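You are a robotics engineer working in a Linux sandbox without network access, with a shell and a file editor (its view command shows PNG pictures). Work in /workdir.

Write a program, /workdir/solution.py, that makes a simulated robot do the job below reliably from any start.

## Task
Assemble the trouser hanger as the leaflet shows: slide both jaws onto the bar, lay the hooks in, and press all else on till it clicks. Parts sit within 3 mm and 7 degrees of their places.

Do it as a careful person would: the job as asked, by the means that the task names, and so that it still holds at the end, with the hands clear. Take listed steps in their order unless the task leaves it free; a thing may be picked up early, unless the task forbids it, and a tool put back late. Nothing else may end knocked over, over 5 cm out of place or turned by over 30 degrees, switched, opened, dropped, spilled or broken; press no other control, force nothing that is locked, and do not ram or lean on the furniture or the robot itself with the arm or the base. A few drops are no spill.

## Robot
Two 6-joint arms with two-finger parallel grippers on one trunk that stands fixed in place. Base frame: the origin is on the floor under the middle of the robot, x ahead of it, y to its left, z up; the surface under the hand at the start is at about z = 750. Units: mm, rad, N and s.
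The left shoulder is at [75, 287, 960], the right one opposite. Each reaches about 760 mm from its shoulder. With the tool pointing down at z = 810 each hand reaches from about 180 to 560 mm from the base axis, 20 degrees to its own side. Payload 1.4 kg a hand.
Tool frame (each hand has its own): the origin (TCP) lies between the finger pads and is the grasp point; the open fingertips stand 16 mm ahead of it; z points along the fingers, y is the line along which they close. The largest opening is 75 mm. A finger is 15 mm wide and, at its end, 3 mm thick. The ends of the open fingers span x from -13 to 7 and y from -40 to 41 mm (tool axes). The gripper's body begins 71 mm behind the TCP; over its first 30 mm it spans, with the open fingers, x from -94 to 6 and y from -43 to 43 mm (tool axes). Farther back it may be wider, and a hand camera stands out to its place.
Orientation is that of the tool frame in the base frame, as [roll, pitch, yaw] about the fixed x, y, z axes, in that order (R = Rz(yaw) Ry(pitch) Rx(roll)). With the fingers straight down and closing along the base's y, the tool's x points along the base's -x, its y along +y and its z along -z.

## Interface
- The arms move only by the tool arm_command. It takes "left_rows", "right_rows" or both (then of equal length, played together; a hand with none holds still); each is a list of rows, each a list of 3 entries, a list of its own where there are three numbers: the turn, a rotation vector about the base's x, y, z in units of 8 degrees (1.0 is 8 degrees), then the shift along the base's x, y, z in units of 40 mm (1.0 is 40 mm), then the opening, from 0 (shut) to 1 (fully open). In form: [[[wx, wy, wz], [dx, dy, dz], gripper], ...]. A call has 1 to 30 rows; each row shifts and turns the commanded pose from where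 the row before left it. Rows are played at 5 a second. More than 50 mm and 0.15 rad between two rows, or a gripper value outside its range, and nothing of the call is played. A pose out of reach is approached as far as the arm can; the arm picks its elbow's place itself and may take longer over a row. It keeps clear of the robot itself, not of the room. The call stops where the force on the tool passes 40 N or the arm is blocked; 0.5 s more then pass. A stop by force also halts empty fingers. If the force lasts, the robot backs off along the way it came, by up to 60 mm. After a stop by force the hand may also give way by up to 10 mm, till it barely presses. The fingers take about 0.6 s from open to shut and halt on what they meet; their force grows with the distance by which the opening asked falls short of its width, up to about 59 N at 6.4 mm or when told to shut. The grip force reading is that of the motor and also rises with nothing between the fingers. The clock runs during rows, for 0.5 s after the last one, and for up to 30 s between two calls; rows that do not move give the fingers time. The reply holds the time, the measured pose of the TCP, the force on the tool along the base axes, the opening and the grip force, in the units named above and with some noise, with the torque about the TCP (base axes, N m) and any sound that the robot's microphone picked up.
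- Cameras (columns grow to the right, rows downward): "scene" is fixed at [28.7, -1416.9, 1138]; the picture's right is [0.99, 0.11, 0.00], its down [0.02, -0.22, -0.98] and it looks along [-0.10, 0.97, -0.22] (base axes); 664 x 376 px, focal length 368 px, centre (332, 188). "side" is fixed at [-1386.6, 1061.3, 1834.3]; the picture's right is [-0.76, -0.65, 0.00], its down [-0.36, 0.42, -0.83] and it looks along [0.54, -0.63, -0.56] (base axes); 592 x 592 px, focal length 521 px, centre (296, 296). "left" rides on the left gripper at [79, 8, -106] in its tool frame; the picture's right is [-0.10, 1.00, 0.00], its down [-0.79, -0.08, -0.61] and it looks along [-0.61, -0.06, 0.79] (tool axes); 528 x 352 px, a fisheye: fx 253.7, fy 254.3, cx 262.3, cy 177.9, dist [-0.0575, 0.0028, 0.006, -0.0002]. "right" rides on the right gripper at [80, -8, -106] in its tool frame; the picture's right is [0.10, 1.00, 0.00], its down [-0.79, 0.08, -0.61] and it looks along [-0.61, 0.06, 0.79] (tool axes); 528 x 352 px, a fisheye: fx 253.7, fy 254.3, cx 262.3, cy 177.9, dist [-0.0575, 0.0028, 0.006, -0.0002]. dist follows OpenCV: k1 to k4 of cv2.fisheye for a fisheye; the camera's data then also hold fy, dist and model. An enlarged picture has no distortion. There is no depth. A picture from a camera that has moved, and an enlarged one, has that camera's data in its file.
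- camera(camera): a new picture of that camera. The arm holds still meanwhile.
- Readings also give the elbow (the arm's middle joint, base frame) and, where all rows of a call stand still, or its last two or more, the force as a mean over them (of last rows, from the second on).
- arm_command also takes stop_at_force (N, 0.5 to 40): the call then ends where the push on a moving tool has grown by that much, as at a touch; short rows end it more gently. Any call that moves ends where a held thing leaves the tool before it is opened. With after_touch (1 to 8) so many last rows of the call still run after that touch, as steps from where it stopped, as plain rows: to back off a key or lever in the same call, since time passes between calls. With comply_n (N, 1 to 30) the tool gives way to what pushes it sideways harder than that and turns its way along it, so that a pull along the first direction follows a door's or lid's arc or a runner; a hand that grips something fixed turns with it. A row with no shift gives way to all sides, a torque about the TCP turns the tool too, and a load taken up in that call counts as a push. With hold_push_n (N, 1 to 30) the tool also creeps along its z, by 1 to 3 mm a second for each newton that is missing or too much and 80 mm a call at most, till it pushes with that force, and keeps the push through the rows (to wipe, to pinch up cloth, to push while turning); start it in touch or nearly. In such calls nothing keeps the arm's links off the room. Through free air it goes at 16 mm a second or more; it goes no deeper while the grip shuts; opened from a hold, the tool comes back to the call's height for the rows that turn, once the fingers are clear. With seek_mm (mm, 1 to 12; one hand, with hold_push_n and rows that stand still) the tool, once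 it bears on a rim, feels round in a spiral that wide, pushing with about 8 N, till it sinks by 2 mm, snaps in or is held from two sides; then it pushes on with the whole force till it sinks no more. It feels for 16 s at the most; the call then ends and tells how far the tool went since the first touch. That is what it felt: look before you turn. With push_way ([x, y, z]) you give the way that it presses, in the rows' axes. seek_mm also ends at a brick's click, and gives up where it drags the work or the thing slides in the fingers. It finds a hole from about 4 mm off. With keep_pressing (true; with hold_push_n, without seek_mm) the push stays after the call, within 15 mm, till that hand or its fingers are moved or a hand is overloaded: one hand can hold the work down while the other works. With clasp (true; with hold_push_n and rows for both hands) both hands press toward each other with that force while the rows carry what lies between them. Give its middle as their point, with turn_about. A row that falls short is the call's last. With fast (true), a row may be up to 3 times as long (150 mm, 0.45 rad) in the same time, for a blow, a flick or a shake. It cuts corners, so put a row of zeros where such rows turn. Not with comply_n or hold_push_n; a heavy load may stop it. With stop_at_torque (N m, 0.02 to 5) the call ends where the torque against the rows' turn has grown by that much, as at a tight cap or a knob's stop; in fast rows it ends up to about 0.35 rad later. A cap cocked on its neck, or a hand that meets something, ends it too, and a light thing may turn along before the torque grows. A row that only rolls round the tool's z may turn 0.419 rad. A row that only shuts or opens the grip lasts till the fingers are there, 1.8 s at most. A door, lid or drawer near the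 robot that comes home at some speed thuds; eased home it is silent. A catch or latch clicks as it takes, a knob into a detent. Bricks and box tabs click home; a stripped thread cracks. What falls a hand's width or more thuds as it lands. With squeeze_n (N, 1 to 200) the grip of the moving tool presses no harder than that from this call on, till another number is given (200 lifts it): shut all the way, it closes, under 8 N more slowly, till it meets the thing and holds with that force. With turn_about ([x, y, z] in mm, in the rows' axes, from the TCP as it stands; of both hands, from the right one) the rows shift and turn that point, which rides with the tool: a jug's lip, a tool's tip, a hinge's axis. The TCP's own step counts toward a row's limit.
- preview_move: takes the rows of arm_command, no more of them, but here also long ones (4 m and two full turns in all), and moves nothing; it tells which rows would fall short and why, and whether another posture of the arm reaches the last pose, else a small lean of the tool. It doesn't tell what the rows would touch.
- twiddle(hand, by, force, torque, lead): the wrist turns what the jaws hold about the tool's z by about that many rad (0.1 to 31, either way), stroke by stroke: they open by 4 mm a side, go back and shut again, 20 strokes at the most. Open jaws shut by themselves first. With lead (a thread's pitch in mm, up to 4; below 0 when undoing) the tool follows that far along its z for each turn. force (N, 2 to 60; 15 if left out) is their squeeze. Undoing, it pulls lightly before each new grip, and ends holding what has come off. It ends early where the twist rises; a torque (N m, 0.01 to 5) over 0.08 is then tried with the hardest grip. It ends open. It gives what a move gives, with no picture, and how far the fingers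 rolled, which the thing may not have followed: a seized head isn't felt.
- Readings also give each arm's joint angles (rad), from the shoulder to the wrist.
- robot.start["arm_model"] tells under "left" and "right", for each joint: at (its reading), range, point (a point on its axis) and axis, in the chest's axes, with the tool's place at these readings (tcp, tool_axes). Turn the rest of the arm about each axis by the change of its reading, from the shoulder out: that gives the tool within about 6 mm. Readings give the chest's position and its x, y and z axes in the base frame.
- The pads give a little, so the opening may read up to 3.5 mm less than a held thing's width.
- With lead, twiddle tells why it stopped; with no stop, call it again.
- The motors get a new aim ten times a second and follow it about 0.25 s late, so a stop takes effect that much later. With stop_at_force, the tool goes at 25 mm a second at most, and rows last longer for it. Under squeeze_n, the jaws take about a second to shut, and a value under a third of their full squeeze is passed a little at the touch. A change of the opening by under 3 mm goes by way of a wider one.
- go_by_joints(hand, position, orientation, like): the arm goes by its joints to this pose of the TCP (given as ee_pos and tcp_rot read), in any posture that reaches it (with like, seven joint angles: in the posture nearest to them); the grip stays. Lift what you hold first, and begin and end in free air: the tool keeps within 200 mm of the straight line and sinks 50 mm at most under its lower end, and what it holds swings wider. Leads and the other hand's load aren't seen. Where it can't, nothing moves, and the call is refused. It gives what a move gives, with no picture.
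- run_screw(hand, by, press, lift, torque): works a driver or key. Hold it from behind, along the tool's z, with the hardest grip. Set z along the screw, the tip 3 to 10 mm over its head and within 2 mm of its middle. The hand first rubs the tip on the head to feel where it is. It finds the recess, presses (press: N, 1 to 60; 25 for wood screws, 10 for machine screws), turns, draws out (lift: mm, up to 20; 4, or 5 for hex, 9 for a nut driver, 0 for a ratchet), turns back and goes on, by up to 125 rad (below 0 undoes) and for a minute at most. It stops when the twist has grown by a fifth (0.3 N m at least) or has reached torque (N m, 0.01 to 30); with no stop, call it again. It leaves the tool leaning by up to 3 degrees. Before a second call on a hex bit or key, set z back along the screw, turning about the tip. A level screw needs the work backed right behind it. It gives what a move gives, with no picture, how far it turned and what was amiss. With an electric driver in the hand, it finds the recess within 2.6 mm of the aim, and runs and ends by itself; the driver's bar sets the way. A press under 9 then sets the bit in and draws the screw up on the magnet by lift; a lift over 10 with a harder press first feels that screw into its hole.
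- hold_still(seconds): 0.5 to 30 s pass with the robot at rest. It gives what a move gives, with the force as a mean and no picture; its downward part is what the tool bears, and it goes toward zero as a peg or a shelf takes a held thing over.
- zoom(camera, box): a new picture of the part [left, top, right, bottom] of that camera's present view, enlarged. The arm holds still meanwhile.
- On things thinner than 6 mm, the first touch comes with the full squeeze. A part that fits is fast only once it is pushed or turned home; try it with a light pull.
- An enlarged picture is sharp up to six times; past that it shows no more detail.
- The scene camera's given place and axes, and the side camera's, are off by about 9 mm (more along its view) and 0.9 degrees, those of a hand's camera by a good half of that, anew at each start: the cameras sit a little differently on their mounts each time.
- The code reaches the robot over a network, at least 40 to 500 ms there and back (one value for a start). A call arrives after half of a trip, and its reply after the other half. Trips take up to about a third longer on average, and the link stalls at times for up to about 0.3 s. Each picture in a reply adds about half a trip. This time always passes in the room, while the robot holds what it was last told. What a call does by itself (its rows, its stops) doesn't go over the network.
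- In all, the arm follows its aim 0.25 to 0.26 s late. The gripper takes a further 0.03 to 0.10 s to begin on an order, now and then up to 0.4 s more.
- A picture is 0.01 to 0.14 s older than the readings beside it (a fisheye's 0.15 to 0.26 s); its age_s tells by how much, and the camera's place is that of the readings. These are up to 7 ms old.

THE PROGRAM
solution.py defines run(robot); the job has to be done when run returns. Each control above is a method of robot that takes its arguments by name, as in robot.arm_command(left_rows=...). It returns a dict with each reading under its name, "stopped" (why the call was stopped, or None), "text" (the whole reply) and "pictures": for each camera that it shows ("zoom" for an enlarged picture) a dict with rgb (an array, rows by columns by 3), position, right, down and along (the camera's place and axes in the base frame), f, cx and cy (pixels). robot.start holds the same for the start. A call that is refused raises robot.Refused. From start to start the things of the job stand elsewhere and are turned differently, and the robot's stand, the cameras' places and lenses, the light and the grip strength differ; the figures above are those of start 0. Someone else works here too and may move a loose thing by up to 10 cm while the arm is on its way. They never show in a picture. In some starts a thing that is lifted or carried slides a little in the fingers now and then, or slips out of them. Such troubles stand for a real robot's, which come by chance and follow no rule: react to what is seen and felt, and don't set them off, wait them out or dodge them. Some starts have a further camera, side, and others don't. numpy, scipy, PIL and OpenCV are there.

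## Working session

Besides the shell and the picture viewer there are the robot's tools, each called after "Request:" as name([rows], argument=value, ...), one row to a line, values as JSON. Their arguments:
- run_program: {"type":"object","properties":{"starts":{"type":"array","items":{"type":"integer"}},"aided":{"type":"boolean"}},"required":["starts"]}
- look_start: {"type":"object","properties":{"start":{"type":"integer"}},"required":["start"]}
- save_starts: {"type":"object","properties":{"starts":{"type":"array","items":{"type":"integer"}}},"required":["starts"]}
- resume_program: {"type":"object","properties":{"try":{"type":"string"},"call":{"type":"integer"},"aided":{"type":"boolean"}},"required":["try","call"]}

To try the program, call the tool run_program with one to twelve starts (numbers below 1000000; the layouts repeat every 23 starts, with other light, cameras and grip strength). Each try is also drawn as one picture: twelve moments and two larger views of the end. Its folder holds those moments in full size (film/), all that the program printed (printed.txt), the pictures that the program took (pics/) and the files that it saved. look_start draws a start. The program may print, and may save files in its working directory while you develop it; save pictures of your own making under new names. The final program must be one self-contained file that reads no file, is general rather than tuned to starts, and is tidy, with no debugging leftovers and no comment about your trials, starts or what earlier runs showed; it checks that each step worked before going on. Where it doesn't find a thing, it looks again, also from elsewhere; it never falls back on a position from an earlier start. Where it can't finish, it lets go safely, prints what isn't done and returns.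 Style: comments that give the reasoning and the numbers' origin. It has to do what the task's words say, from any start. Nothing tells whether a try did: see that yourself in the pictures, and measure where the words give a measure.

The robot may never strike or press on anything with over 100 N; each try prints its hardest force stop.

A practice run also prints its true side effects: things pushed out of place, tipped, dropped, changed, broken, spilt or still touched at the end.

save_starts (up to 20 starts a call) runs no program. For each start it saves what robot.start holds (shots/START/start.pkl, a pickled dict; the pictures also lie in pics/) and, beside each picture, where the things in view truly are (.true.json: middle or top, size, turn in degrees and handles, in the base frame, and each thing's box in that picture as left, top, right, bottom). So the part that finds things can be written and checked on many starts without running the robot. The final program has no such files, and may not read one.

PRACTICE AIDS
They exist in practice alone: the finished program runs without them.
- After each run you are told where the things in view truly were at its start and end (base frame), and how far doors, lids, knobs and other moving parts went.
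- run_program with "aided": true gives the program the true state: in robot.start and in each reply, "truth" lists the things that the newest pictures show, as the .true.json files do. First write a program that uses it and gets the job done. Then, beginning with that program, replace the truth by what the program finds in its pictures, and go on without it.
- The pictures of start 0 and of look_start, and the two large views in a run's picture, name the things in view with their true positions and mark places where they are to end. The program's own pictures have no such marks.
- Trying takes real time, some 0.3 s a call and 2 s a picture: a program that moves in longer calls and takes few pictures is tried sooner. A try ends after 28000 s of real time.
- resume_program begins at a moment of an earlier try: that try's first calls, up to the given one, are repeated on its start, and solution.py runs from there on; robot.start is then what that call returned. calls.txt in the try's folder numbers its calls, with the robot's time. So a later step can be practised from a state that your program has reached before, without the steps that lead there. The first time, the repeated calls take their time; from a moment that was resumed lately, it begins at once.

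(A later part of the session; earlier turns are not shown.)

```bash
cd /workdir; cat > dev/st.py <<'EOF'
import sys,re,collections
S=collections.defaultdict(list)
for run in sys.argv[1:]:
    cur=None
    for l in open(f'/workdir/runs/{run}/log.txt'):
        m=re.match(r'\[(\d+) p\d+ \d+s\] (.*)',l)
        if not m: continue
        n,t=int(m[1]),m[2]
        if cur and (t.startswith('CHECKP') or t.startswith('SETBACK')):
            S[cur[0]].append(f"{run.split('start')[1]}:{n-cur[1]}{'r'*cur[2] if cur[2]<4 else 'r%d'%cur[2]}{cur[3]}{'X' if t[0]=='S' else ''}"); cur=None
        k=re.match(r'>> (?:insert|slide_on) (.*?)( on the \w+)? <',t)
        if k: cur=[k[1],n,0,'']
        if cur and t.startswith('RIM'): cur[2]+=1
        if cur and t.startswith('pressed') and int(t.split()[1])>4: cur[3]='p'+t.split()[1]
for k,v in S.items(): print(k,' '.join(v))
EOF
python3 dev/st.py 020_start{0,1,3,4,5,6,7,8,9,10,11}; dev/lg 020_start0 850 990 | cut -c1-100
```

```text
small hook 0:49 1:24X 1:37 3:44 4:55 5:34 6:37 7:36 8:46 9:54 10:88X 10:122rrr 11:52
large hook 0:148rr 1:21X 1:4X 1:31X 1:42 3:104r 4:51 5:46 6:27 7:62r 8:24 9:46 10:261r6X 11:22
button 0:61rp10 1:34 3:35 4:35 5:35 7:23 8:36 9:21 11:38
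neck cover 0:25 1:31p10 3:28p10 4:18p10 5:26p10 7:26p10 8:34 11:36p10
jaw 0:30 0:26 3:25 3:30 4:27 4:28 5:32 5:22 7:26 7:24 8:34 8:27 11:24 11:33
pad 0:37 0:27 3:28 3:4X 3:190p24X 3:204p24X 3:210p24X 3:154p24X 3:192p24X 3:184p24X 3:208p24X 3:217p24X 3:199p24X 3:179rp24X 3:216p24X 4:35 4:19 5:20 5:29 7:19 7:39rX 8:34 8:124r4X 11:9X
end stop 0:200p24X 4:27p17 4:32p17 5:184p24X 5:31p10 5:202p24X 5:213rp24X 5:242rp24X 5:200rp24X 5:221p24X 5:37p24
lever 4:36p10 4:35p10 5:44 5:38p10
spring 4:41r 4:52p10 5:30p10 5:59
[853 p294] fit locate end stop 0.95/144 [-0.93 -0.04 -1.36] [0.2 0.5 -0.5]
[855 p295] fit locate end stop 0.97/142 [-1.34 0.33 -1.86] [0.3 0.6 -0.1]
[864 p296] fit check_load end stop 0.80/86 [-1.59 0.01 0.04] [0.2 -2. 0.1]
[864 p296] >> insert end stop on the left <left lean 0 cost 0.3 at [311. 165.] 91>
[876 p302] fit check_load end stop 0.68/82 [-0.1 -0.01 -0.06] [0.1 0.3 0. ]
[878 p303] fit check_load end stop 0.68/82 [0.08 -0.07 -0.08] [0.3 -0. 0.3]
[878 p303] aligned [0.59 0.89 10.22]
[883 p303] entered [-1.85 -2.71 6.1 ]
[884 p304] fit check_load end stop 0.69/83 [-0. -0.01 -0.03] [0.2 0.3 0.4]
[886 p304] pressed 4 [-2.88 0.58 5.5 ]
[887 p305] fit sight_hanger frame 0.62/404 [1.76 0.95 -0.07] [-0. 0.3 -1.9]
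[887 p305] fit check_load end stop 0.66/82 [0.04 0.19 0.01] [-0.2 -0.1 -0.6]
[895 p307] aligned [0.69 0.93 10.47]
[902 p307] entered [-1.14 -2.73 6.44]
[903 p308] fit check_load end stop 0.67/82 [0.02 0.24 -0.01] [-0.1 -0.2 -0.5]
[905 p308] pressed 4 [-1.26 0.3 -0.66]
[906 p308] pressed 10 [-1.45 0.39 -0.75]
[907 p308] pressed 17 [-1.27 0.44 -0.77]
[908 p308] pressed 24 [-1.76 0.54 -0.78]
[931 p314] fit check_load end stop 0.67/88 [-0.01 -0.11 -0.01] [0. 0.1 -0.2]
[937 p314] aligned [-1.28 -1.17 8.36]
[939 p314] entered [-2.86 -3.72 6.07]
[942 p315] pressed 4 [-3.58 -0.97 4.87]
[943 p315] pressed 10 [-4.33 -0.97 4.49]
[944 p315] pressed 17 [-4.87 -0.92 3.79]
[945 p315] pressed 24 [-5.71 -0.87 4.77]
[953 p318] fit check_load end stop 0.68/88 [-0.05 0.01 0.02] [0. 0.3 0.5]
[953 p318] aligned [1.23 0.61 9.43]
[955 p318] entered [0.01 -1.01 6.24]
[956 p319] fit check_load end stop 0.64/82 [0.16 -0.02 -0.01] [-0.5 -0.6 -0.5]
[958 p319] pressed 4 [-1.54 -2.23 -0.84]
[959 p319] pressed 10 [-2.03 -2.05 -0.84]
[960 p319] pressed 17 [-1.45 -2.29 -0.66]
[961 p319] pressed 24 [-1.59 -2.39 -0.67]
[962 p320] fit sight_hanger frame 0.79/389 [0.39 -1.91 0.3 ] [0.6 -0.4 0.3]
[971 p321] fit sight_hanger frame 0.85/456 [-0.79 -1.28 0.11] [0.6 -0.2 0.8]
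[974 p322] aligned [0.33 1.66 10.22]
[979 p322] entered [-2.55 -2.85 6.03]
[982 p323] pressed 4 [-2.19 -1.86 5.73]
```

```bash
cd /workdir; wc -l src/*.py dev/*.py; cat src/00_head.py src/10_geometry.py
```

```text
    16 src/00_head.py
    63 src/10_geometry.py
   196 src/20_shapes.py
    30 src/25_kinds.py
   311 src/30_vision.py
   312 src/40_arm.py
   222 src/50_bench.py
    43 src/55_leaflet.py
   224 src/60_plan.py
   175 src/70_handling.py
   208 src/75_fitting.py
   123 src/80_job.py
    75 dev/L.py
    17 dev/armerr.py
    38 dev/base0.py
    46 dev/base1.py
     6 dev/build.py
   102 dev/dbg.py
     3 dev/ed.py
    29 dev/ev.py
     5 dev/head.py
    80 dev/kin.py
    20 dev/lay.py
    30 dev/lib.py
    41 dev/measure.py
    17 dev/measure2.py
    62 dev/models0.py
    14 dev/mont.py
    17 dev/names.py
     6 dev/ov.py
    24 dev/plansim.py
    12 dev/plot.py
     8 dev/pu.py
     4 dev/show.py
    15 dev/st.py
    38 dev/t_collect.py
    22 dev/t_noise.py
     1 dev/t_survey.py
    17 dev/track.py
   310 dev/vis.py
    19 dev/wide.py
  3001 total
"""Assembles the trouser hanger with two soft arms and their hand cameras.

Units are mm, rad, N and s unless a name says otherwise.  A pose is a 4 x 4 matrix.
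"""
import collections
import functools
import itertools
import math

import cv2
import numpy as np
from scipy.spatial import ConvexHull
from scipy.spatial.transform import Rotation

TABLE = 750.0  # height of the bench; the arms are calibrated against this plane
UP = np.array([0.0, 0.0, 1.0])
# --------------------------------------------------------------------------------------
# Poses
# --------------------------------------------------------------------------------------

def unit(v):
    v = np.asarray(v, float)
    return v / np.linalg.norm(v, axis=-1, keepdims=True)


def wrap(angle, period=2 * np.pi):
    return (angle + period / 2) % period - period / 2


def rot(vector):
    return cv2.Rodrigues(np.asarray(vector, float))[0]


def rotvec(R):
    return Rotation.from_matrix(R).as_rotvec()


def pose(R=None, p=(0, 0, 0)):
    T = np.eye(4)
    if R is not None:
        T[:3, :3] = R
    T[:3, 3] = p
    return T


def shift(x=0.0, y=0.0, z=0.0):
    return pose(p=(x, y, z))


def flat(x, y, yaw):
    """Pose of something that lies level on the bench."""
    return pose(rot(yaw * UP), (x, y, TABLE))


def inv(T):
    return pose(T[:3, :3].T, -T[:3, :3].T @ T[:3, 3])


def apply(T, points):
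    return np.asarray(points, float) @ T[:3, :3].T + T[:3, 3]


def yaw_of(T):
    return math.atan2(T[1, 0] - T[0, 1], T[0, 0] + T[1, 1])


def motion(pivot, change):
    """The rigid motion that shifts `pivot` by change[:3] and turns about it by change[3:]."""
    R = rot(change[3:])
    return pose(R, pivot + np.asarray(change[:3]) - R @ pivot)


def turned(T, pivot, angle):
    """Pose T turned about the vertical through `pivot`."""
    return motion(pivot, [0, 0, 0, 0, 0, angle]) @ T


def skew(v):
    return np.array([[0, -v[2], v[1]], [v[2], 0, -v[0]], [-v[1], v[0], 0]])
```

```bash
cd /workdir; cat src/40_arm.py
```

```text
# --------------------------------------------------------------------------------------
# The arms
# --------------------------------------------------------------------------------------

CARRY = 36.0  # parts are carried so low, 12 mm over the tallest, that one that slips has no far way to fall


class Setback(Exception):
    """A step did not work; it may be tried again after a fresh look."""


class Kinematics:
    """One arm as its readings describe it.  The third of its seven readings belongs to no joint."""

    JOINTS = [0, 1, 3, 4, 5, 6]

    def __init__(self, model, chest):
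        self.q0 = np.array(model["at"])[self.JOINTS]
        self.low, self.high = np.array(model["range"])[self.JOINTS].T
        self.points = np.array(model["point"])[self.JOINTS] + chest
        self.axes = unit(np.array(model["axis"])[self.JOINTS])
        self.tool0 = pose(Rotation.from_matrix(np.array(model["tool_axes"]).T).as_matrix(), model["tcp"] + chest)
        P, A = self.points, self.axes
        wrist = P[5] + A[5] * ((P[4] - P[5]) @ A[5])
        self.wrist = apply(inv(self.tool0), wrist)
        self.shoulder = np.array([*P[0, :2], P[1, 2]])
        self.out, self.upper, self.fore, self.drop = (
            np.linalg.norm(a - b) for a, b in ((P[1], self.shoulder), (P[2], P[1]), (P[3], P[2]), (wrist, P[3])))
        # `inverse` reckons with angles of its own; this ties their zeros and senses to the readings.
        self.sense, self.zero = np.ones(6), np.zeros(6)
        here = self.inverse(self.tool0)
        self.sense = np.sign([(self.inverse(self.forward(self.q0 + 0.01 * e)) - here) @ e for e in np.eye(6)])
        self.zero = self.q0 - self.sense * here

    def chain(self, q):
        """The tool's pose, and a point and the direction of each joint's axis."""
        T, points, axes = np.eye(4), [], []
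        for point, axis, angle in zip(self.points, self.axes, q - self.q0):
            points.append(T[:3, :3] @ point + T[:3, 3])
            axes.append(T[:3, :3] @ axis)
            R = rot(axis * angle)
            T = T @ pose(R, point - R @ point)
        return T @ self.tool0, np.array(points), np.array(axes)

    def forward(self, q):
        return self.chain(q)[0]

    def jacobian(self, q, point):
        """Shift and turn, for each joint, of a point that is given in the tool's axes."""
        T, points, axes = self.chain(q)
        return np.vstack([np.cross(axes, apply(T, point) - points).T, axes.T])

    def inverse(self, T):
        """Swing, shoulder, elbow, and the wrist's pitch, side bend and roll, for one pose or an array of them.
        For a pose out of reach the elbow comes out straight."""
        x, y, z = (np.moveaxis(T[..., :3, k], -1, 0) for k in range(3))
        wrist = np.moveaxis(T[..., :3, :3] @ self.wrist + T[..., :3, 3] - self.shoulder, -1, 0)
        swing = np.arctan2(wrist[1], wrist[0])
        c, s = np.cos(swing), np.sin(swing)
        pitch = np.arctan2(z[0] * c + z[1] * s, -z[2])
        side = np.arcsin(np.clip(z[1] * c - z[0] * s, -1, 1))
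        ahead = np.array([c * np.cos(pitch), s * np.cos(pitch), np.sin(pitch)])
        out = np.hypot(wrist[0], wrist[1]) - self.out - self.drop * np.sin(pitch)
        up = wrist[2] + self.drop * np.cos(pitch)
        cosine = np.clip((out ** 2 + up ** 2 - self.upper ** 2 - self.fore ** 2) / (2 * self.upper * self.fore), -1, 1)
        bend = np.arccos(cosine)
        lift = np.arctan2(up, out) + np.arctan2(self.fore * np.sin(bend), self.upper + self.fore * cosine)
        roll = np.arctan2(np.sum(y * ahead, axis=0), -np.sum(x * ahead, axis=0))
        return wrap(self.zero + self.sense * np.stack([swing, lift, bend, pitch - lift + bend, side, roll], axis=-1))

    def room(self, q):
        """How far the joints are from their limits.  The elbow's is taken to be 0.2 rad short of straight."""
        return np.minimum(np.minimum(q - self.low, self.high - q).min(axis=-1), q[..., 2] - self.zero[2] - 0.2)


def camera_pose(picture):
    axes = np.array([picture["right"], picture["down"], picture["along"]]).T
    return pose(Rotation.from_matrix(axes).as_matrix(), picture["position"])


def hand_pose(tip, heading, lean=0.0):
    """The tool with its fingertips at `tip`, facing away from its camera along `heading`, and leaning so
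    that the tips are ahead of the wrist."""
    R = rot(heading * UP) @ rot([0, -lean, 0]) @ np.diag([-1.0, 1.0, -1.0])
    return pose(R, tip - R @ TIP)


class Arm:
    """One arm.  Poses are true ones: the readings, corrected by the calibration in `errors`."""

    # How far a joint's aim has to lead it before it turns, forwards and backwards: its friction, measured
    # as the lag in slow moves.  At the fingertips that is 2 mm (wrist) to 12 mm (shoulder).
    FRICTION = np.array([[9, 22, 13, 17, 13, 16], [9, 29, 19, 17, 13, 16]]) / 1000
    BREAKAWAY = np.array([[13, 34, 18, 24, 20, 22], [13, 42, 26, 24, 20, 22]]) / 1000  # the same for one short pulse
    STIFFNESS = np.array([80, 80, 80, 10, 10, 10]) * 1000.0  # N mm for each rad that the aim leads
    # What the calibration finds, and how large each error is expected to be.
    OFFSETS, SAG, STAND, MOUNT = slice(0, 6), slice(6, 12), slice(12, 18), slice(18, 24)
    SPREAD = np.array([0.04] * 6 + [0.03] * 6 + [6, 6, 4, 0.012, 0.012, 0.012] + [0.5] * 3 + [0.01] * 3)
    HAND_MASS_AT = (-30, 0, -100)
    RAISE = np.array([0, -1, 0, 1, 0, 0])  # the shoulder lifts, and the wrist keeps the hand's pitch

    def __init__(self, robot, side):
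        self.robot, self.side = robot, side
        self.sign = 1 if side == "left" else -1
        self.kin = Kinematics(robot.start["arm_model"][side], np.round(robot.start["chest position"]))
        self.aim = self.kin.tool0.copy()  # the commanded pose, from which the next row goes on
        self.errors = np.zeros(len(self.SPREAD))
        self.breakaway = self.BREAKAWAY
        self.clicks = 0
        self.load = None
        self.read(robot.start)
        self.opening = 75.0
        self.lens = robot.start["pictures"][side]
        self.stated_mount = inv(self.kin.forward(self.q)) @ camera_pose(self.lens)
        self.set_mount(self.stated_mount)

    # ---- where the hand is

    def read(self, reply):
        R = Rotation.from_euler("xyz", reply[self.side + "_tcp_rot"]).as_matrix()
        self.q = self.kin.inverse(pose(R, reply[self.side + "_ee_pos"]))  # finer than the joints' own readings
        self.width = reply[self.side + "_grip_width"]
        self.force = np.array(reply[self.side + "_ft_force"])

    def leverage(self, q):
        """The lever of the hand's weight on each joint, in units of 400 mm; the joints sag by it."""
        return -self.kin.jacobian(q, self.HAND_MASS_AT)[2] / 400

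    def true_joints(self, q):
        return q + self.errors[self.OFFSETS] + self.errors[self.SAG] * self.leverage(q)

    @property
    def stand(self):
        return motion(self.kin.shoulder, self.errors[self.STAND])

    def tool(self, q):
        return self.stand @ self.kin.forward(self.true_joints(q))

    @property
    def T(self):
        return self.tool(self.q)

    @property
    def tip(self):
        return apply(self.T, TIP)

    def camera(self, q):
        return self.tool(q) @ motion(TIP, self.errors[self.MOUNT]) @ self.mount

    def body(self):
        return Body(hand_shape(round(self.width)), self.T)

    def set_mount(self, T):
        self.mount = T
        self.camera_box = Shape("black", [apply(T, box(-16, 16, -16, 16, -28, 2))], spacing=6)

    def strain(self, T):
        """A quick measure of how near the joints' limits the poses T are; infinite if too near for corrections."""
        true = self.kin.inverse(inv(self.stand) @ T)
        room = np.minimum(self.kin.room(true), self.kin.room(true - self.errors[self.OFFSETS]))
        return np.where(room > 0.12, 0.2 / np.maximum(room, 0.1), np.inf)

    def solve(self, T):
        """The readings at which the tool truly has pose T, or None."""
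        true = self.kin.inverse(inv(self.stand) @ T)
        q = true - self.errors[self.OFFSETS]
        q = q - self.errors[self.SAG] * self.leverage(q)
        return q if min(self.kin.room(q), self.kin.room(true) + 0.1) > 0 else None

    # ---- pictures

    def picture(self):
        return View(self.robot.camera(camera=self.side)["pictures"][self.side], self.camera(self.q))

    def zoom(self, centre, radius):
        """An enlarged picture of a ball.  A box of 88 px is the sixfold enlargement that is still sharp."""
        wide = View(self.lens, self.camera(self.q))
        half = np.clip(1.1 * radius / np.linalg.norm(centre - wide.eye) * wide.focal[0], 44, wide.size.min() / 2)
        middle = np.clip(wide.project(centre), half, wide.size - half)
        corners = [int(round(c)) for c in (*(middle - half), *(middle + half))]
        picture = self.robot.zoom(camera=self.side, box=corners)["pictures"]["zoom"]
        return View(picture, wide.T)

    # ---- moves

    def play(self, aims, opening=None, **options):
        """Sends one row for each set of joint angles, or more where a row would be too long."""
        self.opening = self.opening if opening is None else float(np.clip(opening, 0, 75))
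        rows = []
        for T in map(self.kin.forward, aims):
            turn, step = rotvec(T[:3, :3] @ self.aim[:3, :3].T), T[:3, 3] - self.aim[:3, 3]
            count = int(max(np.linalg.norm(turn) / 0.149, np.linalg.norm(step) / 49.5)) + 1
            rows += [[(np.degrees(turn) / 8 / count).tolist(), (step / 40 / count).tolist(), self.opening / 75]] * count
            self.aim = T
        for first in range(0, len(rows), 30):
            reply = self.robot.arm_command(**{self.side + "_rows": rows[first:first + 30]}, **options)
            self.read(reply)
            self.clicks += "snap" in reply.get("heard", "")
            if reply["stopped"]:
                self.aim = self.kin.forward(self.q)  # a stop sets the commanded pose to the measured one
                raise Setback(f"the {self.side} arm was stopped: {reply['stopped']}")

    def lead(self, direction):
        return np.where(direction > 0, *self.FRICTION) * direction

    def follow(self, path, opening=None):
        """Runs the joints along a path, each aim leading by the joint's friction, and ends without lead,
        because only an unstrained arm truly is where its readings put it."""
        aims, direction, last = [], np.zeros(6), self.q
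        for q in path:
            direction = np.clip(direction + (q - last) / 0.004, -1, 1)
            aims.append(q + self.lead(direction))
            last = q
        self.play(aims + [aims[-1]] * 2 + [last], opening)

    def joints_for(self, T):
        q = self.solve(T)
        if q is None:
            raise Setback(f"a place is out of the {self.side} arm's reach")
        return q

    def above(self, T, height):
        """Pose T raised, and drawn in a little if the arm is at full stretch."""
        inward = unit((self.kin.shoulder - T[:3, 3])[:2])
        poses = [shift(*inward * back, height) @ T for back in (0, 5, 10, 20, 40)]
        return next((T for T in poses if self.strain(T) < np.inf), poses[0])

    def glide(self, T, opening=None, step=9.0):
        """A short, nearly straight move.  It ends some 2 mm off, since friction varies."""
        q = self.joints_for(T)
        count = int(max(np.linalg.norm(apply(T, TIP) - self.tip) / step, np.abs(q - self.q).max() / 0.07)) + 1
        self.follow([self.q + (q - self.q) * math.sin(s * np.pi / 2) for s in np.arange(1, count + 1) / count], opening)

    def lowest(self, T):
        """The height above the bench of the lowest point of hand and load, with the tool at pose T."""
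        load = [apply(self.load.local, self.load.shape.corners)] if self.load else []
        return apply(T, np.vstack([TIP, self.camera_box.corners, *load]))[:, 2].min() - TABLE

    def rise(self, height=CARRY):
        if self.lowest(self.T) < height - 4:
            self.glide(self.above(self.T, height - self.lowest(self.T)))

    def travel(self, T, opening=None):
        """Goes by the joints to pose T or, if that is low, to carrying height above it."""
        self.rise()
        T = self.above(T, max(0, CARRY - self.lowest(T)))
        start, end = self.q, self.joints_for(T)
        heights = self.lowest(self.T), self.lowest(T)
        count = int(max(np.abs(end - start) / [0.07, 0.07, 0.11, 0.1, 0.1, 0.1])) + 2
        path = []
        for k in range(1, count):
            s = k / count - 0.4 * math.sin(2 * np.pi * k / count) / (2 * np.pi)
            q = start + (end - start) * s
            for _ in range(2):
                rate = self.kin.jacobian(q, TIP)[2] @ self.RAISE
                q = q + (np.interp(s, (0, 1), heights) - self.lowest(self.tool(q))) / rate * self.RAISE
            path.append(np.clip(q, self.kin.low + 0.03, self.kin.high - 0.03))
        self.follow(path + [end], opening)

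    def pulse(self, step, extra=0.0):
        """Turns some joints by a few mrad with a short pulse past their friction, while all others stick.
        Measured: a joint turns by 0.45 of what the pulse has beyond its breakaway."""
        before = self.q
        size = (np.where(step > 0, *self.breakaway) + extra + np.abs(step) / 0.45) * np.sign(step)
        self.play([before + size, before])
        return self.q - before

    def trim(self, goal, point, level, height, degrees, pulses=14):
        """Brings a point of the tool to where it is in the pose `goal`, within the three tolerances.
        The wrist's joints have the finest steps, so they do all but the height, which the shoulder does."""
        for left in range(pulses, -1, -1):
            T = self.T
            miss = np.r_[apply(goal, point) - apply(T, point), rotvec(goal[:3, :3] @ T[:3, :3].T)[2]]
            aside = np.linalg.norm(miss[:2])
            lift = miss[2] > height or (miss[2] < -height and aside < level + 2)  # only down when over the spot
            roll = abs(miss[3]) > np.radians(degrees)
            if aside < level and not lift and not roll:
                return True
            if not left:
                break
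            rows, joints = [0, 1] + [2] * int(lift) + [3] * int(roll), [3, 4] + [1] * int(lift) + [5] * int(roll)
            J = self.kin.jacobian(self.q, point)[[0, 1, 2, 5]]
            step = np.zeros(6)
            miss = np.clip(miss, [-5, -5, -4, -0.05], [5, 5, 4, 0.05])
            step[joints] = np.clip(np.linalg.lstsq(J[np.ix_(rows, joints)], miss[rows], rcond=None)[0], -0.04, 0.04)
            step[3:5] *= np.linalg.norm(J[:2, 3:5], axis=0) * np.abs(step[3:5]) > 0.5 * level
            done = self.pulse(step) * np.sign(step)
            # Friction changes from place to place, so each pulse corrects the estimate of the breakaway.
            short = np.abs(step) - done + np.where(done < 0.0008, 0.001, 0)
            self.breakaway = np.clip(self.breakaway + 1.3 * short * [step > 0, step < 0],
                                     0.6 * self.BREAKAWAY, 1.5 * self.BREAKAWAY)
        return False

    def tap(self, depth):
        """Lowers the hand by about `depth` with the shoulder alone.  False if it bears on something, in that
        even a pulse worth 4 N more does not move it."""
        start, step = self.tip[2], -depth / self.kin.jacobian(self.q, TIP)[2, 1] * np.eye(6)[1]
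        for extra in (0, 0.007, 0.018):
            self.pulse(step, extra)
            if start - self.tip[2] > 0.45:
                return True
        return False

    def push(self, force, point=TIP):
        """The leads with which the joints press down on what the hand touches, none of them giving way."""
        return -force * self.kin.jacobian(self.q, point)[2] / self.STIFFNESS + self.lead(np.eye(6)[1])

    def press(self, force, point=TIP):
        self.play([self.q + self.push(share * force, point) for share in (0.15, 0.4, 0.7, 1, 1, 1, 0.5)] + [self.q])

    def fingers(self, opening, **options):
        self.play([self.q] * 3, opening, **options)
```

```bash
cd /workdir; cat src/25_kinds.py src/55_leaflet.py src/60_plan.py
```

```text
# --------------------------------------------------------------------------------------
# The kinds of part, and how each can be gripped
# --------------------------------------------------------------------------------------

# A hold, in the part's axes: the middle of the faces that are pinched, the height of the fingers' lowest
# point, the direction in which they close (degrees from x), and whether it leaves room to seat the part.
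Hold = collections.namedtuple("Hold", "x y z closing width seats askew", defaults=[False, 0])
# `period` is the turn, in degrees, after which the part looks and fits the same.
Kind = collections.namedtuple("Kind", "name shape period holds")


def ring_holds(y, radius, band_degrees):
    across = [Hold(0, y, 3, closing, 2 * radius + 8, closing == 0) for closing in (0, -18, -36)]
    return across + [Hold(*arc(y, radius, degrees, degrees, 1)[0], 3, degrees, 8) for degrees in band_degrees]


FRAME = Kind("frame", frame_shape(), 360, [Hold(0, 27, 3, 0, 28)] + [Hold(x, 0, 3, 90, 16) for x in (-68, 68)])
SMALL_HOOK = Kind("small hook", small_hook_shape(), 360, ring_holds(-46, 14, ()) + [Hold(0, -10, 3, 0, 14)])
LARGE_HOOK = Kind("large hook", large_hook_shape(), 360,
                  ring_holds(88, 24, range(30, 180, 30)) + [Hold(0, 37, 3, 0, 7)])
BUTTON = Kind("button", button_shape(), 15, [Hold(0, 0, 3.5, 0, 22, True)])
COVER = Kind("neck cover", cover_shape(), 180, [Hold(0, 0, 4.5, 0, 35, True), Hold(0, 0, 4.5, 90, 27)])
JAW = Kind("jaw", jaw_shape(), 360, [Hold(0, 0, 11.5, 0, 36, True), Hold(0, 0, 5, 90, 20)])
PAD = Kind("pad", pad_shape(), 180, [Hold(0, 0, 3.3, 0, 22, True), Hold(0, 0, 2.5, 90, 14, False)])
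STOP = Kind("end stop", stop_shape(), 180, [Hold(0, 0, 5, 90, 20, True), Hold(0, 0, 5, 0, 16)])
LEVER = Kind("lever", lever_shape(), 360,
             [Hold(0, -25, 2, 0, 25, True), Hold(0, 13, 2, 0, 34), Hold(0, -50, 2, 0, 34)])
SPRING = Kind("spring", spring_shape(), 180, [Hold(0, 0, 12, 0, 29, True), Hold(0, 0, 10, 90, 12)])
KINDS = [FRAME, SMALL_HOOK, LARGE_HOOK, BUTTON, COVER, JAW, PAD, STOP, LEVER, SPRING]
TWINS = [JAW, PAD, STOP, LEVER, SPRING]
# --------------------------------------------------------------------------------------
# The hanger as the leaflet shows it
# --------------------------------------------------------------------------------------

class Seat:
    """A part's place, at `position` in the frame's axes, or in those of the jaw in the seat `on`.

    `key` is the point of the part that has to meet its mate, and `entries` are the heights above the seat
    at which it meets a rim on its way down.
    """

    def __init__(self, kind, position, entries=(), key=(0, 0, 0), on=None, clicks=True):
        self.kind, self.local, self.entries, self.on, self.clicks = kind, shift(*position), entries, on, clicks
        self.key = np.array(key, float)
        self.in_frame = self.local if on is None else on.local @ self.local
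        self.stations = [self.in_frame]  # the poses, in the frame's axes, to which a hand brings the part
        if kind is JAW:
            self.stations.insert(0, shift(math.copysign(JAW_START, position[0])))
        self.part = None

    def __str__(self):
        return self.kind.name + {-1: " on the left", 0: "", 1: " on the right"}[int(np.sign(self.in_frame[0, 3]))]


# The places along the bar are scaled from the leaflet's view from above by the bar's 332 mm.
JAW_PLACE, STOP_PLACE, BAR_END = 118.0, 155.0, 166.0
JAW_START = BAR_END + 18 + 3  # half a jaw and a small gap beyond the bar's end


def leaflet_steps():
    """Steps 2 to 7 of the leaflet.  Within one of these lists the order is free."""
    jaws = [Seat(JAW, (side * JAW_PLACE, 0, 0), clicks=False) for side in (-1, 1)]
    return [
        [Seat(SMALL_HOOK, (0, 0, 0), (16.5, 9.3), clicks=False)],
        [Seat(LARGE_HOOK, (0, 0, 0), (9.3,), key=(0, 22, 3), clicks=False)],
        [Seat(BUTTON, (0, 0, 11.9), (7.2,))],
        [Seat(COVER, (0, 28, 2.2), (9.6,))],
        jaws,
        [Seat(PAD, (0, -52, 3.15), (1.9,), on=jaw) for jaw in jaws]
        + [Seat(STOP, (side * STOP_PLACE, 0, 0), (8.5,)) for side in (-1, 1)],
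        [Seat(LEVER, (0, 0, 11.3), (8.2,), key=(0, 0, 4), on=jaw) for jaw in jaws],
        [Seat(SPRING, (0, -24, 0), (18.9, 2.5), on=jaw) for jaw in jaws],
    ]
# --------------------------------------------------------------------------------------
# Planning: which hand takes a part how, and where it is put down if it has to be gripped anew
# --------------------------------------------------------------------------------------

LEANS = (-20, -10, 0, 10, 20, 28, 35, 40)  # degrees; leaning adds reach
FAR_LEANS = (35, 40, 44, 47, 50)  # beyond 50 the hand's camera would touch the bench
SEATING_LEANS = (-10, 0, 10, 20)  # steep enough to press with, and to look down on the joint
SPARE_OPENING = 13.0  # how much wider than the part the fingers open

Grip = collections.namedtuple("Grip", "arm hold lean tool")  # `tool` is the tool's pose in the part's axes


class Option(collections.namedtuple("Option", "effort grip T blockers")):
    """A grip on a part that has pose T, and the other parts that would have to be moved first."""

    @property
    def cost(self):
        return self.effort + 8 * len(self.blockers)


def askew(hold, degrees):
    """A hold with the fingers turned against the faces; they overlap the part by up to 20 mm."""
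    turn = np.radians(abs(degrees))
    width = min((hold.width + 20 * math.sin(turn)) / math.cos(turn), 75 - SPARE_OPENING)
    return hold._replace(closing=hold.closing + degrees, width=round(width), askew=abs(degrees))


@functools.lru_cache(maxsize=None)
def grips_of(arm, name, far):
    """At the end of its reach the hand can hardly turn, so there it has to take a part askew."""
    kind = next(kind for kind in KINDS if kind.name == name)
    holds = [askew(hold, degrees) for hold in kind.holds for degrees in range(-45, 46, 9)] if far else kind.holds
    sides = (90, -90) if kind.period == 360 else (90,)
    grips = []
    for hold, side, lean in itertools.product(holds, sides, FAR_LEANS if far else LEANS):
        heading, slope = np.radians(hold.closing + side), math.sin(np.radians(lean))
        # Leaning raises one corner of the 12 mm fingertip and moves the middle of what still overlaps the part.
        ahead = np.array([math.cos(heading), math.sin(heading), 0]) * (8 * slope - 1)
        tip = np.array([hold.x, hold.y, hold.z + 5 * abs(slope)]) + ahead
        grips.append(Grip(arm, hold, lean, hand_pose(tip, heading, np.radians(lean))))
    return [grip for grip in grips if apply(grip.tool, arm.camera_box.corners)[:, 2].min() > 7]


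def equal_poses(kind, T):
    return T @ turns_about_z(kind.period)


@functools.lru_cache(maxsize=None)
def turns_about_z(step):
    return np.array([pose(rot(np.radians(turn) * UP)) for turn in range(0, 360, step)])


def efforts(grips, poses):
    """How awkward each grip (last axis) is on a part at each of the poses."""
    return np.stack([grip.arm.strain(poses @ grip.tool) + ((grip.lean + 3) / 20) ** 2 + (grip.hold.askew / 20) ** 2
                     + (0 if grip.hold.seats else 0.7) for grip in grips], axis=-1)


@functools.lru_cache(maxsize=None)
def hand_points(arm, width):
    """Points all over the underside of a hand whose fingers move between `width` and wider."""
    fingers = [Shape("black", finger_pieces(w, FINGER[:3]), spacing=4).points for w in (width, width + SPARE_OPENING)]
    return np.vstack(fingers + [Shape("black", [box(-96, 8, -64, 64, -80, -71)], spacing=10).points,
                                arm.camera_box.points])


def movable(part):
    return part is not None and part.seat is None and part.kind is not FRAME


class Relief:
    """How high things stand on the bench, cell by cell, and which part it is."""

    MARGIN = 2.5  # around every part, for the errors of a move

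    def __init__(self, bench, without=()):
        self.bench = bench
        self.parts = [part for part in bench.parts if part not in without]
        for part in bench.parts:  # what a part covers or shades is mat too
            bench.paint(bench.mat, apply(part.T, part.shape.corners), 1, 4 + part.shape.high[2] / 2)
        self.mat = mat = cv2.morphologyEx(bench.mat, cv2.MORPH_CLOSE, np.ones((5, 5), np.uint8))
        # What is not mat and lies behind mat is some other thing.  Its height is unknown, so it is taken to
        # rise from its rim as steeply as a propped-up leaflet does.
        other = ((mat == 0) & (np.cumsum(mat, axis=0) > 5)).astype(np.uint8)
        self.height = other * (10 + 1.7 * bench.CELL * cv2.distanceTransform(other, cv2.DIST_L2, 3))
        self.owner = np.full(mat.shape, -1, np.int32)
        pieces = [(apply(part.T, piece), k) for k, part in enumerate(self.parts) for piece in part.shape.pieces]
        for points, k in sorted(pieces, key=lambda piece: piece[0][:, 2].max()):
            bench.paint(self.height, points, float(points[:, 2].max() - TABLE), self.MARGIN)
            bench.paint(self.owner, points, k, self.MARGIN)

    def room(self):
        free = ((self.mat > 0) & (self.height == 0)).astype(np.uint8)
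        return self.bench.CELL * cv2.distanceTransform(free, cv2.DIST_L2, 3)

    def room_around(self, points):
        return self.room[self.bench.cells(points)].min()

    def blockers(self, points):
        """The parts that the points would touch; None among them stands for something else."""
        cells = self.bench.cells(points)
        height = self.height[cells]
        return {self.parts[k] if k >= 0 else None
                for k in set(self.owner[cells][(height > 0) & (points[:, 2] - TABLE < height + 4)])}

    def option(self, effort, grip, T):
        """None if the hand would touch something that may not be moved."""
        blockers = self.blockers(apply(T @ grip.tool, hand_points(grip.arm, grip.hold.width)))
        return Option(effort, grip, T, blockers) if all(map(movable, blockers)) else None

    def options(self, kind, T, seating=False, far=False):
        """The ways to grip a part that has pose T, the cheapest first."""
        poses = equal_poses(kind, T)
        grips = [grip for arm in self.bench.arms for grip in grips_of(arm, kind.name, far)
                 if not seating or (grip.hold.seats and grip.lean in SEATING_LEANS)]
        table = efforts(grips, poses)
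        options = [self.option(table[i, k], grips[k], poses[i])
                   for k in range(len(grips)) for i in np.argsort(table[:, k])[:12] if table[i, k] < np.inf]
        return sorted(filter(None, options), key=lambda option: option.cost)


def direct_way(takes, leaves):
    """The cheapest two options that share a grip, or None."""
    pairs = [(take, leave) for take in takes for leave in leaves if take.grip is leave.grip]
    return min(pairs, key=lambda pair: pair[0].cost + 2 * pair[1].cost, default=None)


def stopover(relief, part, takes, leaves, reserved):
    """The first move of the cheapest way from one of the options `takes` to one of `leaves`, with the part
    put down on free mat and gripped anew once or twice: the options for taking it up and putting it down."""
    kind, step = part.kind, 15 if part.kind.period < 30 else 30
    spots = np.array([(x, y, TABLE) for x in range(250, 600, 25) for y in range(-400, 426, 25)])
    spots = spots[(relief.room[relief.bench.cells(spots)] > 28) & ~reserved[relief.bench.cells(spots)]]
    poses = np.array([shift(*spot) for spot in spots])[:, None] @ turns_about_z(step) @ shift(*-part.shape.middle[:2])
    poses = poses.reshape(len(spots), 360 // kind.period, -1, 4, 4).swapaxes(1, 2).reshape(-1, 360 // kind.period, 4, 4)
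    outline = part.shape.points[::len(part.shape.points) // 80]
    free_room = np.where(reserved, 0, relief.room)
    room = np.array([free_room[relief.bench.cells(apply(T, outline))].min() for T in poses[:, 0]])
    poses, room = poses[room > 16], room[room > 16]
    if not (takes and leaves and len(poses)):
        return None
    detour = sum(np.linalg.norm(poses[:, 0, :3, 3] - T[:3, 3], axis=1) for T in (part.T, leaves[0].T))
    stay = 2 + detour / 300 + 30 / np.minimum(room, 40)
    grips = [grip for arm in relief.bench.arms for grip in grips_of(arm, kind.name, False)
             if abs(grip.lean) <= 20 or any(take.grip is grip for take in takes)]
    table = efforts(grips, poses)
    effort, turn = table.min(axis=1), table.argmin(axis=1)
    first, last = ([min((o.cost for o in options if o.grip is grip), default=np.inf) for grip in grips]
                   for options in (takes, leaves))
    for _ in range(300):  # collisions are few, so only the best way is tested for them, till one has none
        finish = effort + 2 * np.array(last)
        after_one = stay + finish.min(axis=1)
        onward = effort + (effort + after_one[:, None]).min(axis=0)
        total = first + effort + np.minimum(after_one, stay + onward.min(axis=1))[:, None]
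        spot, k = np.unravel_index(np.argmin(total), total.shape)
        if total[spot, k] == np.inf:
            break
        regrip = np.argmin(np.minimum(finish[spot], onward[spot]))
        put, again = (relief.option(effort[spot, g], grips[g], poses[spot, turn[spot, g]]) for g in (k, regrip))
        if put and again and not put.blockers | again.blockers:
            return next(take for take in takes if take.grip is grips[k]), put
        stay[spot] = np.inf
    return None


def way_in(relief, part):
    """How to draw a far part 60 mm nearer over the mat: the options at both ends, or None."""
    ways = []
    for take in relief.options(part.kind, part.T, far=True)[:8]:
        inward = unit((take.grip.arm.kin.shoulder - part.centre) * [1, 1, 0])
        for turn in (0, 0.4, -0.4, 0.8, -0.8):
            poses = [shift(*rot(turn * UP) @ inward * way) @ take.T for way in (0, 20, 40, 60)]
            legs = [relief.option(0, take.grip, T) for T in poses]
            swept = in_the_way(relief.parts, [np.vstack([apply(T, part.shape.corners) for T in poses])])
            effort = take.grip.arm.strain(poses[-1] @ take.grip.tool) + abs(turn)
            if all(legs) and all(map(movable, swept)) and effort < np.inf:
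                ways.append((take, Option(effort, take.grip, poses[-1], set(swept).union(*(o.blockers for o in legs)))))
    return min(ways, key=lambda way: way[0].cost + way[1].cost, default=None)


def spot_near(relief, part, option):
    """The free spot nearest to an option's at which its grip can put the part down, or None."""
    for x, y in sorted(itertools.product(range(-180, 181, 15), repeat=2), key=np.linalg.norm):
        T = shift(x, y) @ option.T
        if relief.room_around(apply(T, part.shape.points)) > 4 and option.grip.arm.strain(T @ option.grip.tool) < np.inf:
            spot = relief.option(0, option.grip, T)
            if spot and not spot.blockers:
                return spot
    return None


def footprints(seat):
    """Outlines, in the frame's axes, of the room that a seat takes, with a jaw's way onto the bar."""
    return np.vstack([apply(T, seat.kind.shape.corners) for T in seat.stations])


def site_cost(relief, T, seats, limit=np.inf):
    """How awkward the seats are for the arms if the frame has pose T; infinite if that is no place for it."""
    outline = np.vstack([FRAME.shape.corners] + [footprints(seat) for seat in seats])
    cost = 0.0 if relief.room_around(apply(T, outline)) > 12 else np.inf
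    for seat in seats:
        for station in seat.stations:
            if cost < limit:
                options = relief.options(seat.kind, T @ station, seating=True)
                cost += 2 * options[0].cost if options else np.inf
    return cost


def choose_site(bench, frame, seats):
    """Where to assemble: the frame's present pose unless another one is so much better as to be worth a move."""
    relief = Relief(bench, without=bench.parts)
    takes = relief.options(FRAME, frame.T)
    loose = [part for part in bench.parts if part.carrier is None and part is not frame]
    best = (site_cost(relief, frame.T, seats), frame.T)
    for x, y, yaw in itertools.product(range(320, 441, 30), (0, -35, 35), (-90, 90, -100, 100, -80, 80)):
        T = flat(x, y, np.radians(yaw))
        way = direct_way(takes, relief.options(FRAME, T))
        if way:
            cost = 2 + (way[0].cost + way[1].cost) / 4 + 1.5 * len(in_the_way(loose, outlines(FRAME.shape, T)))
            best = min(best, (cost + site_cost(relief, T, seats, best[0] - cost), T), key=lambda pair: pair[0])
    if best[0] == np.inf:
        raise Setback("no place to assemble the hanger")
    return best[1]
```

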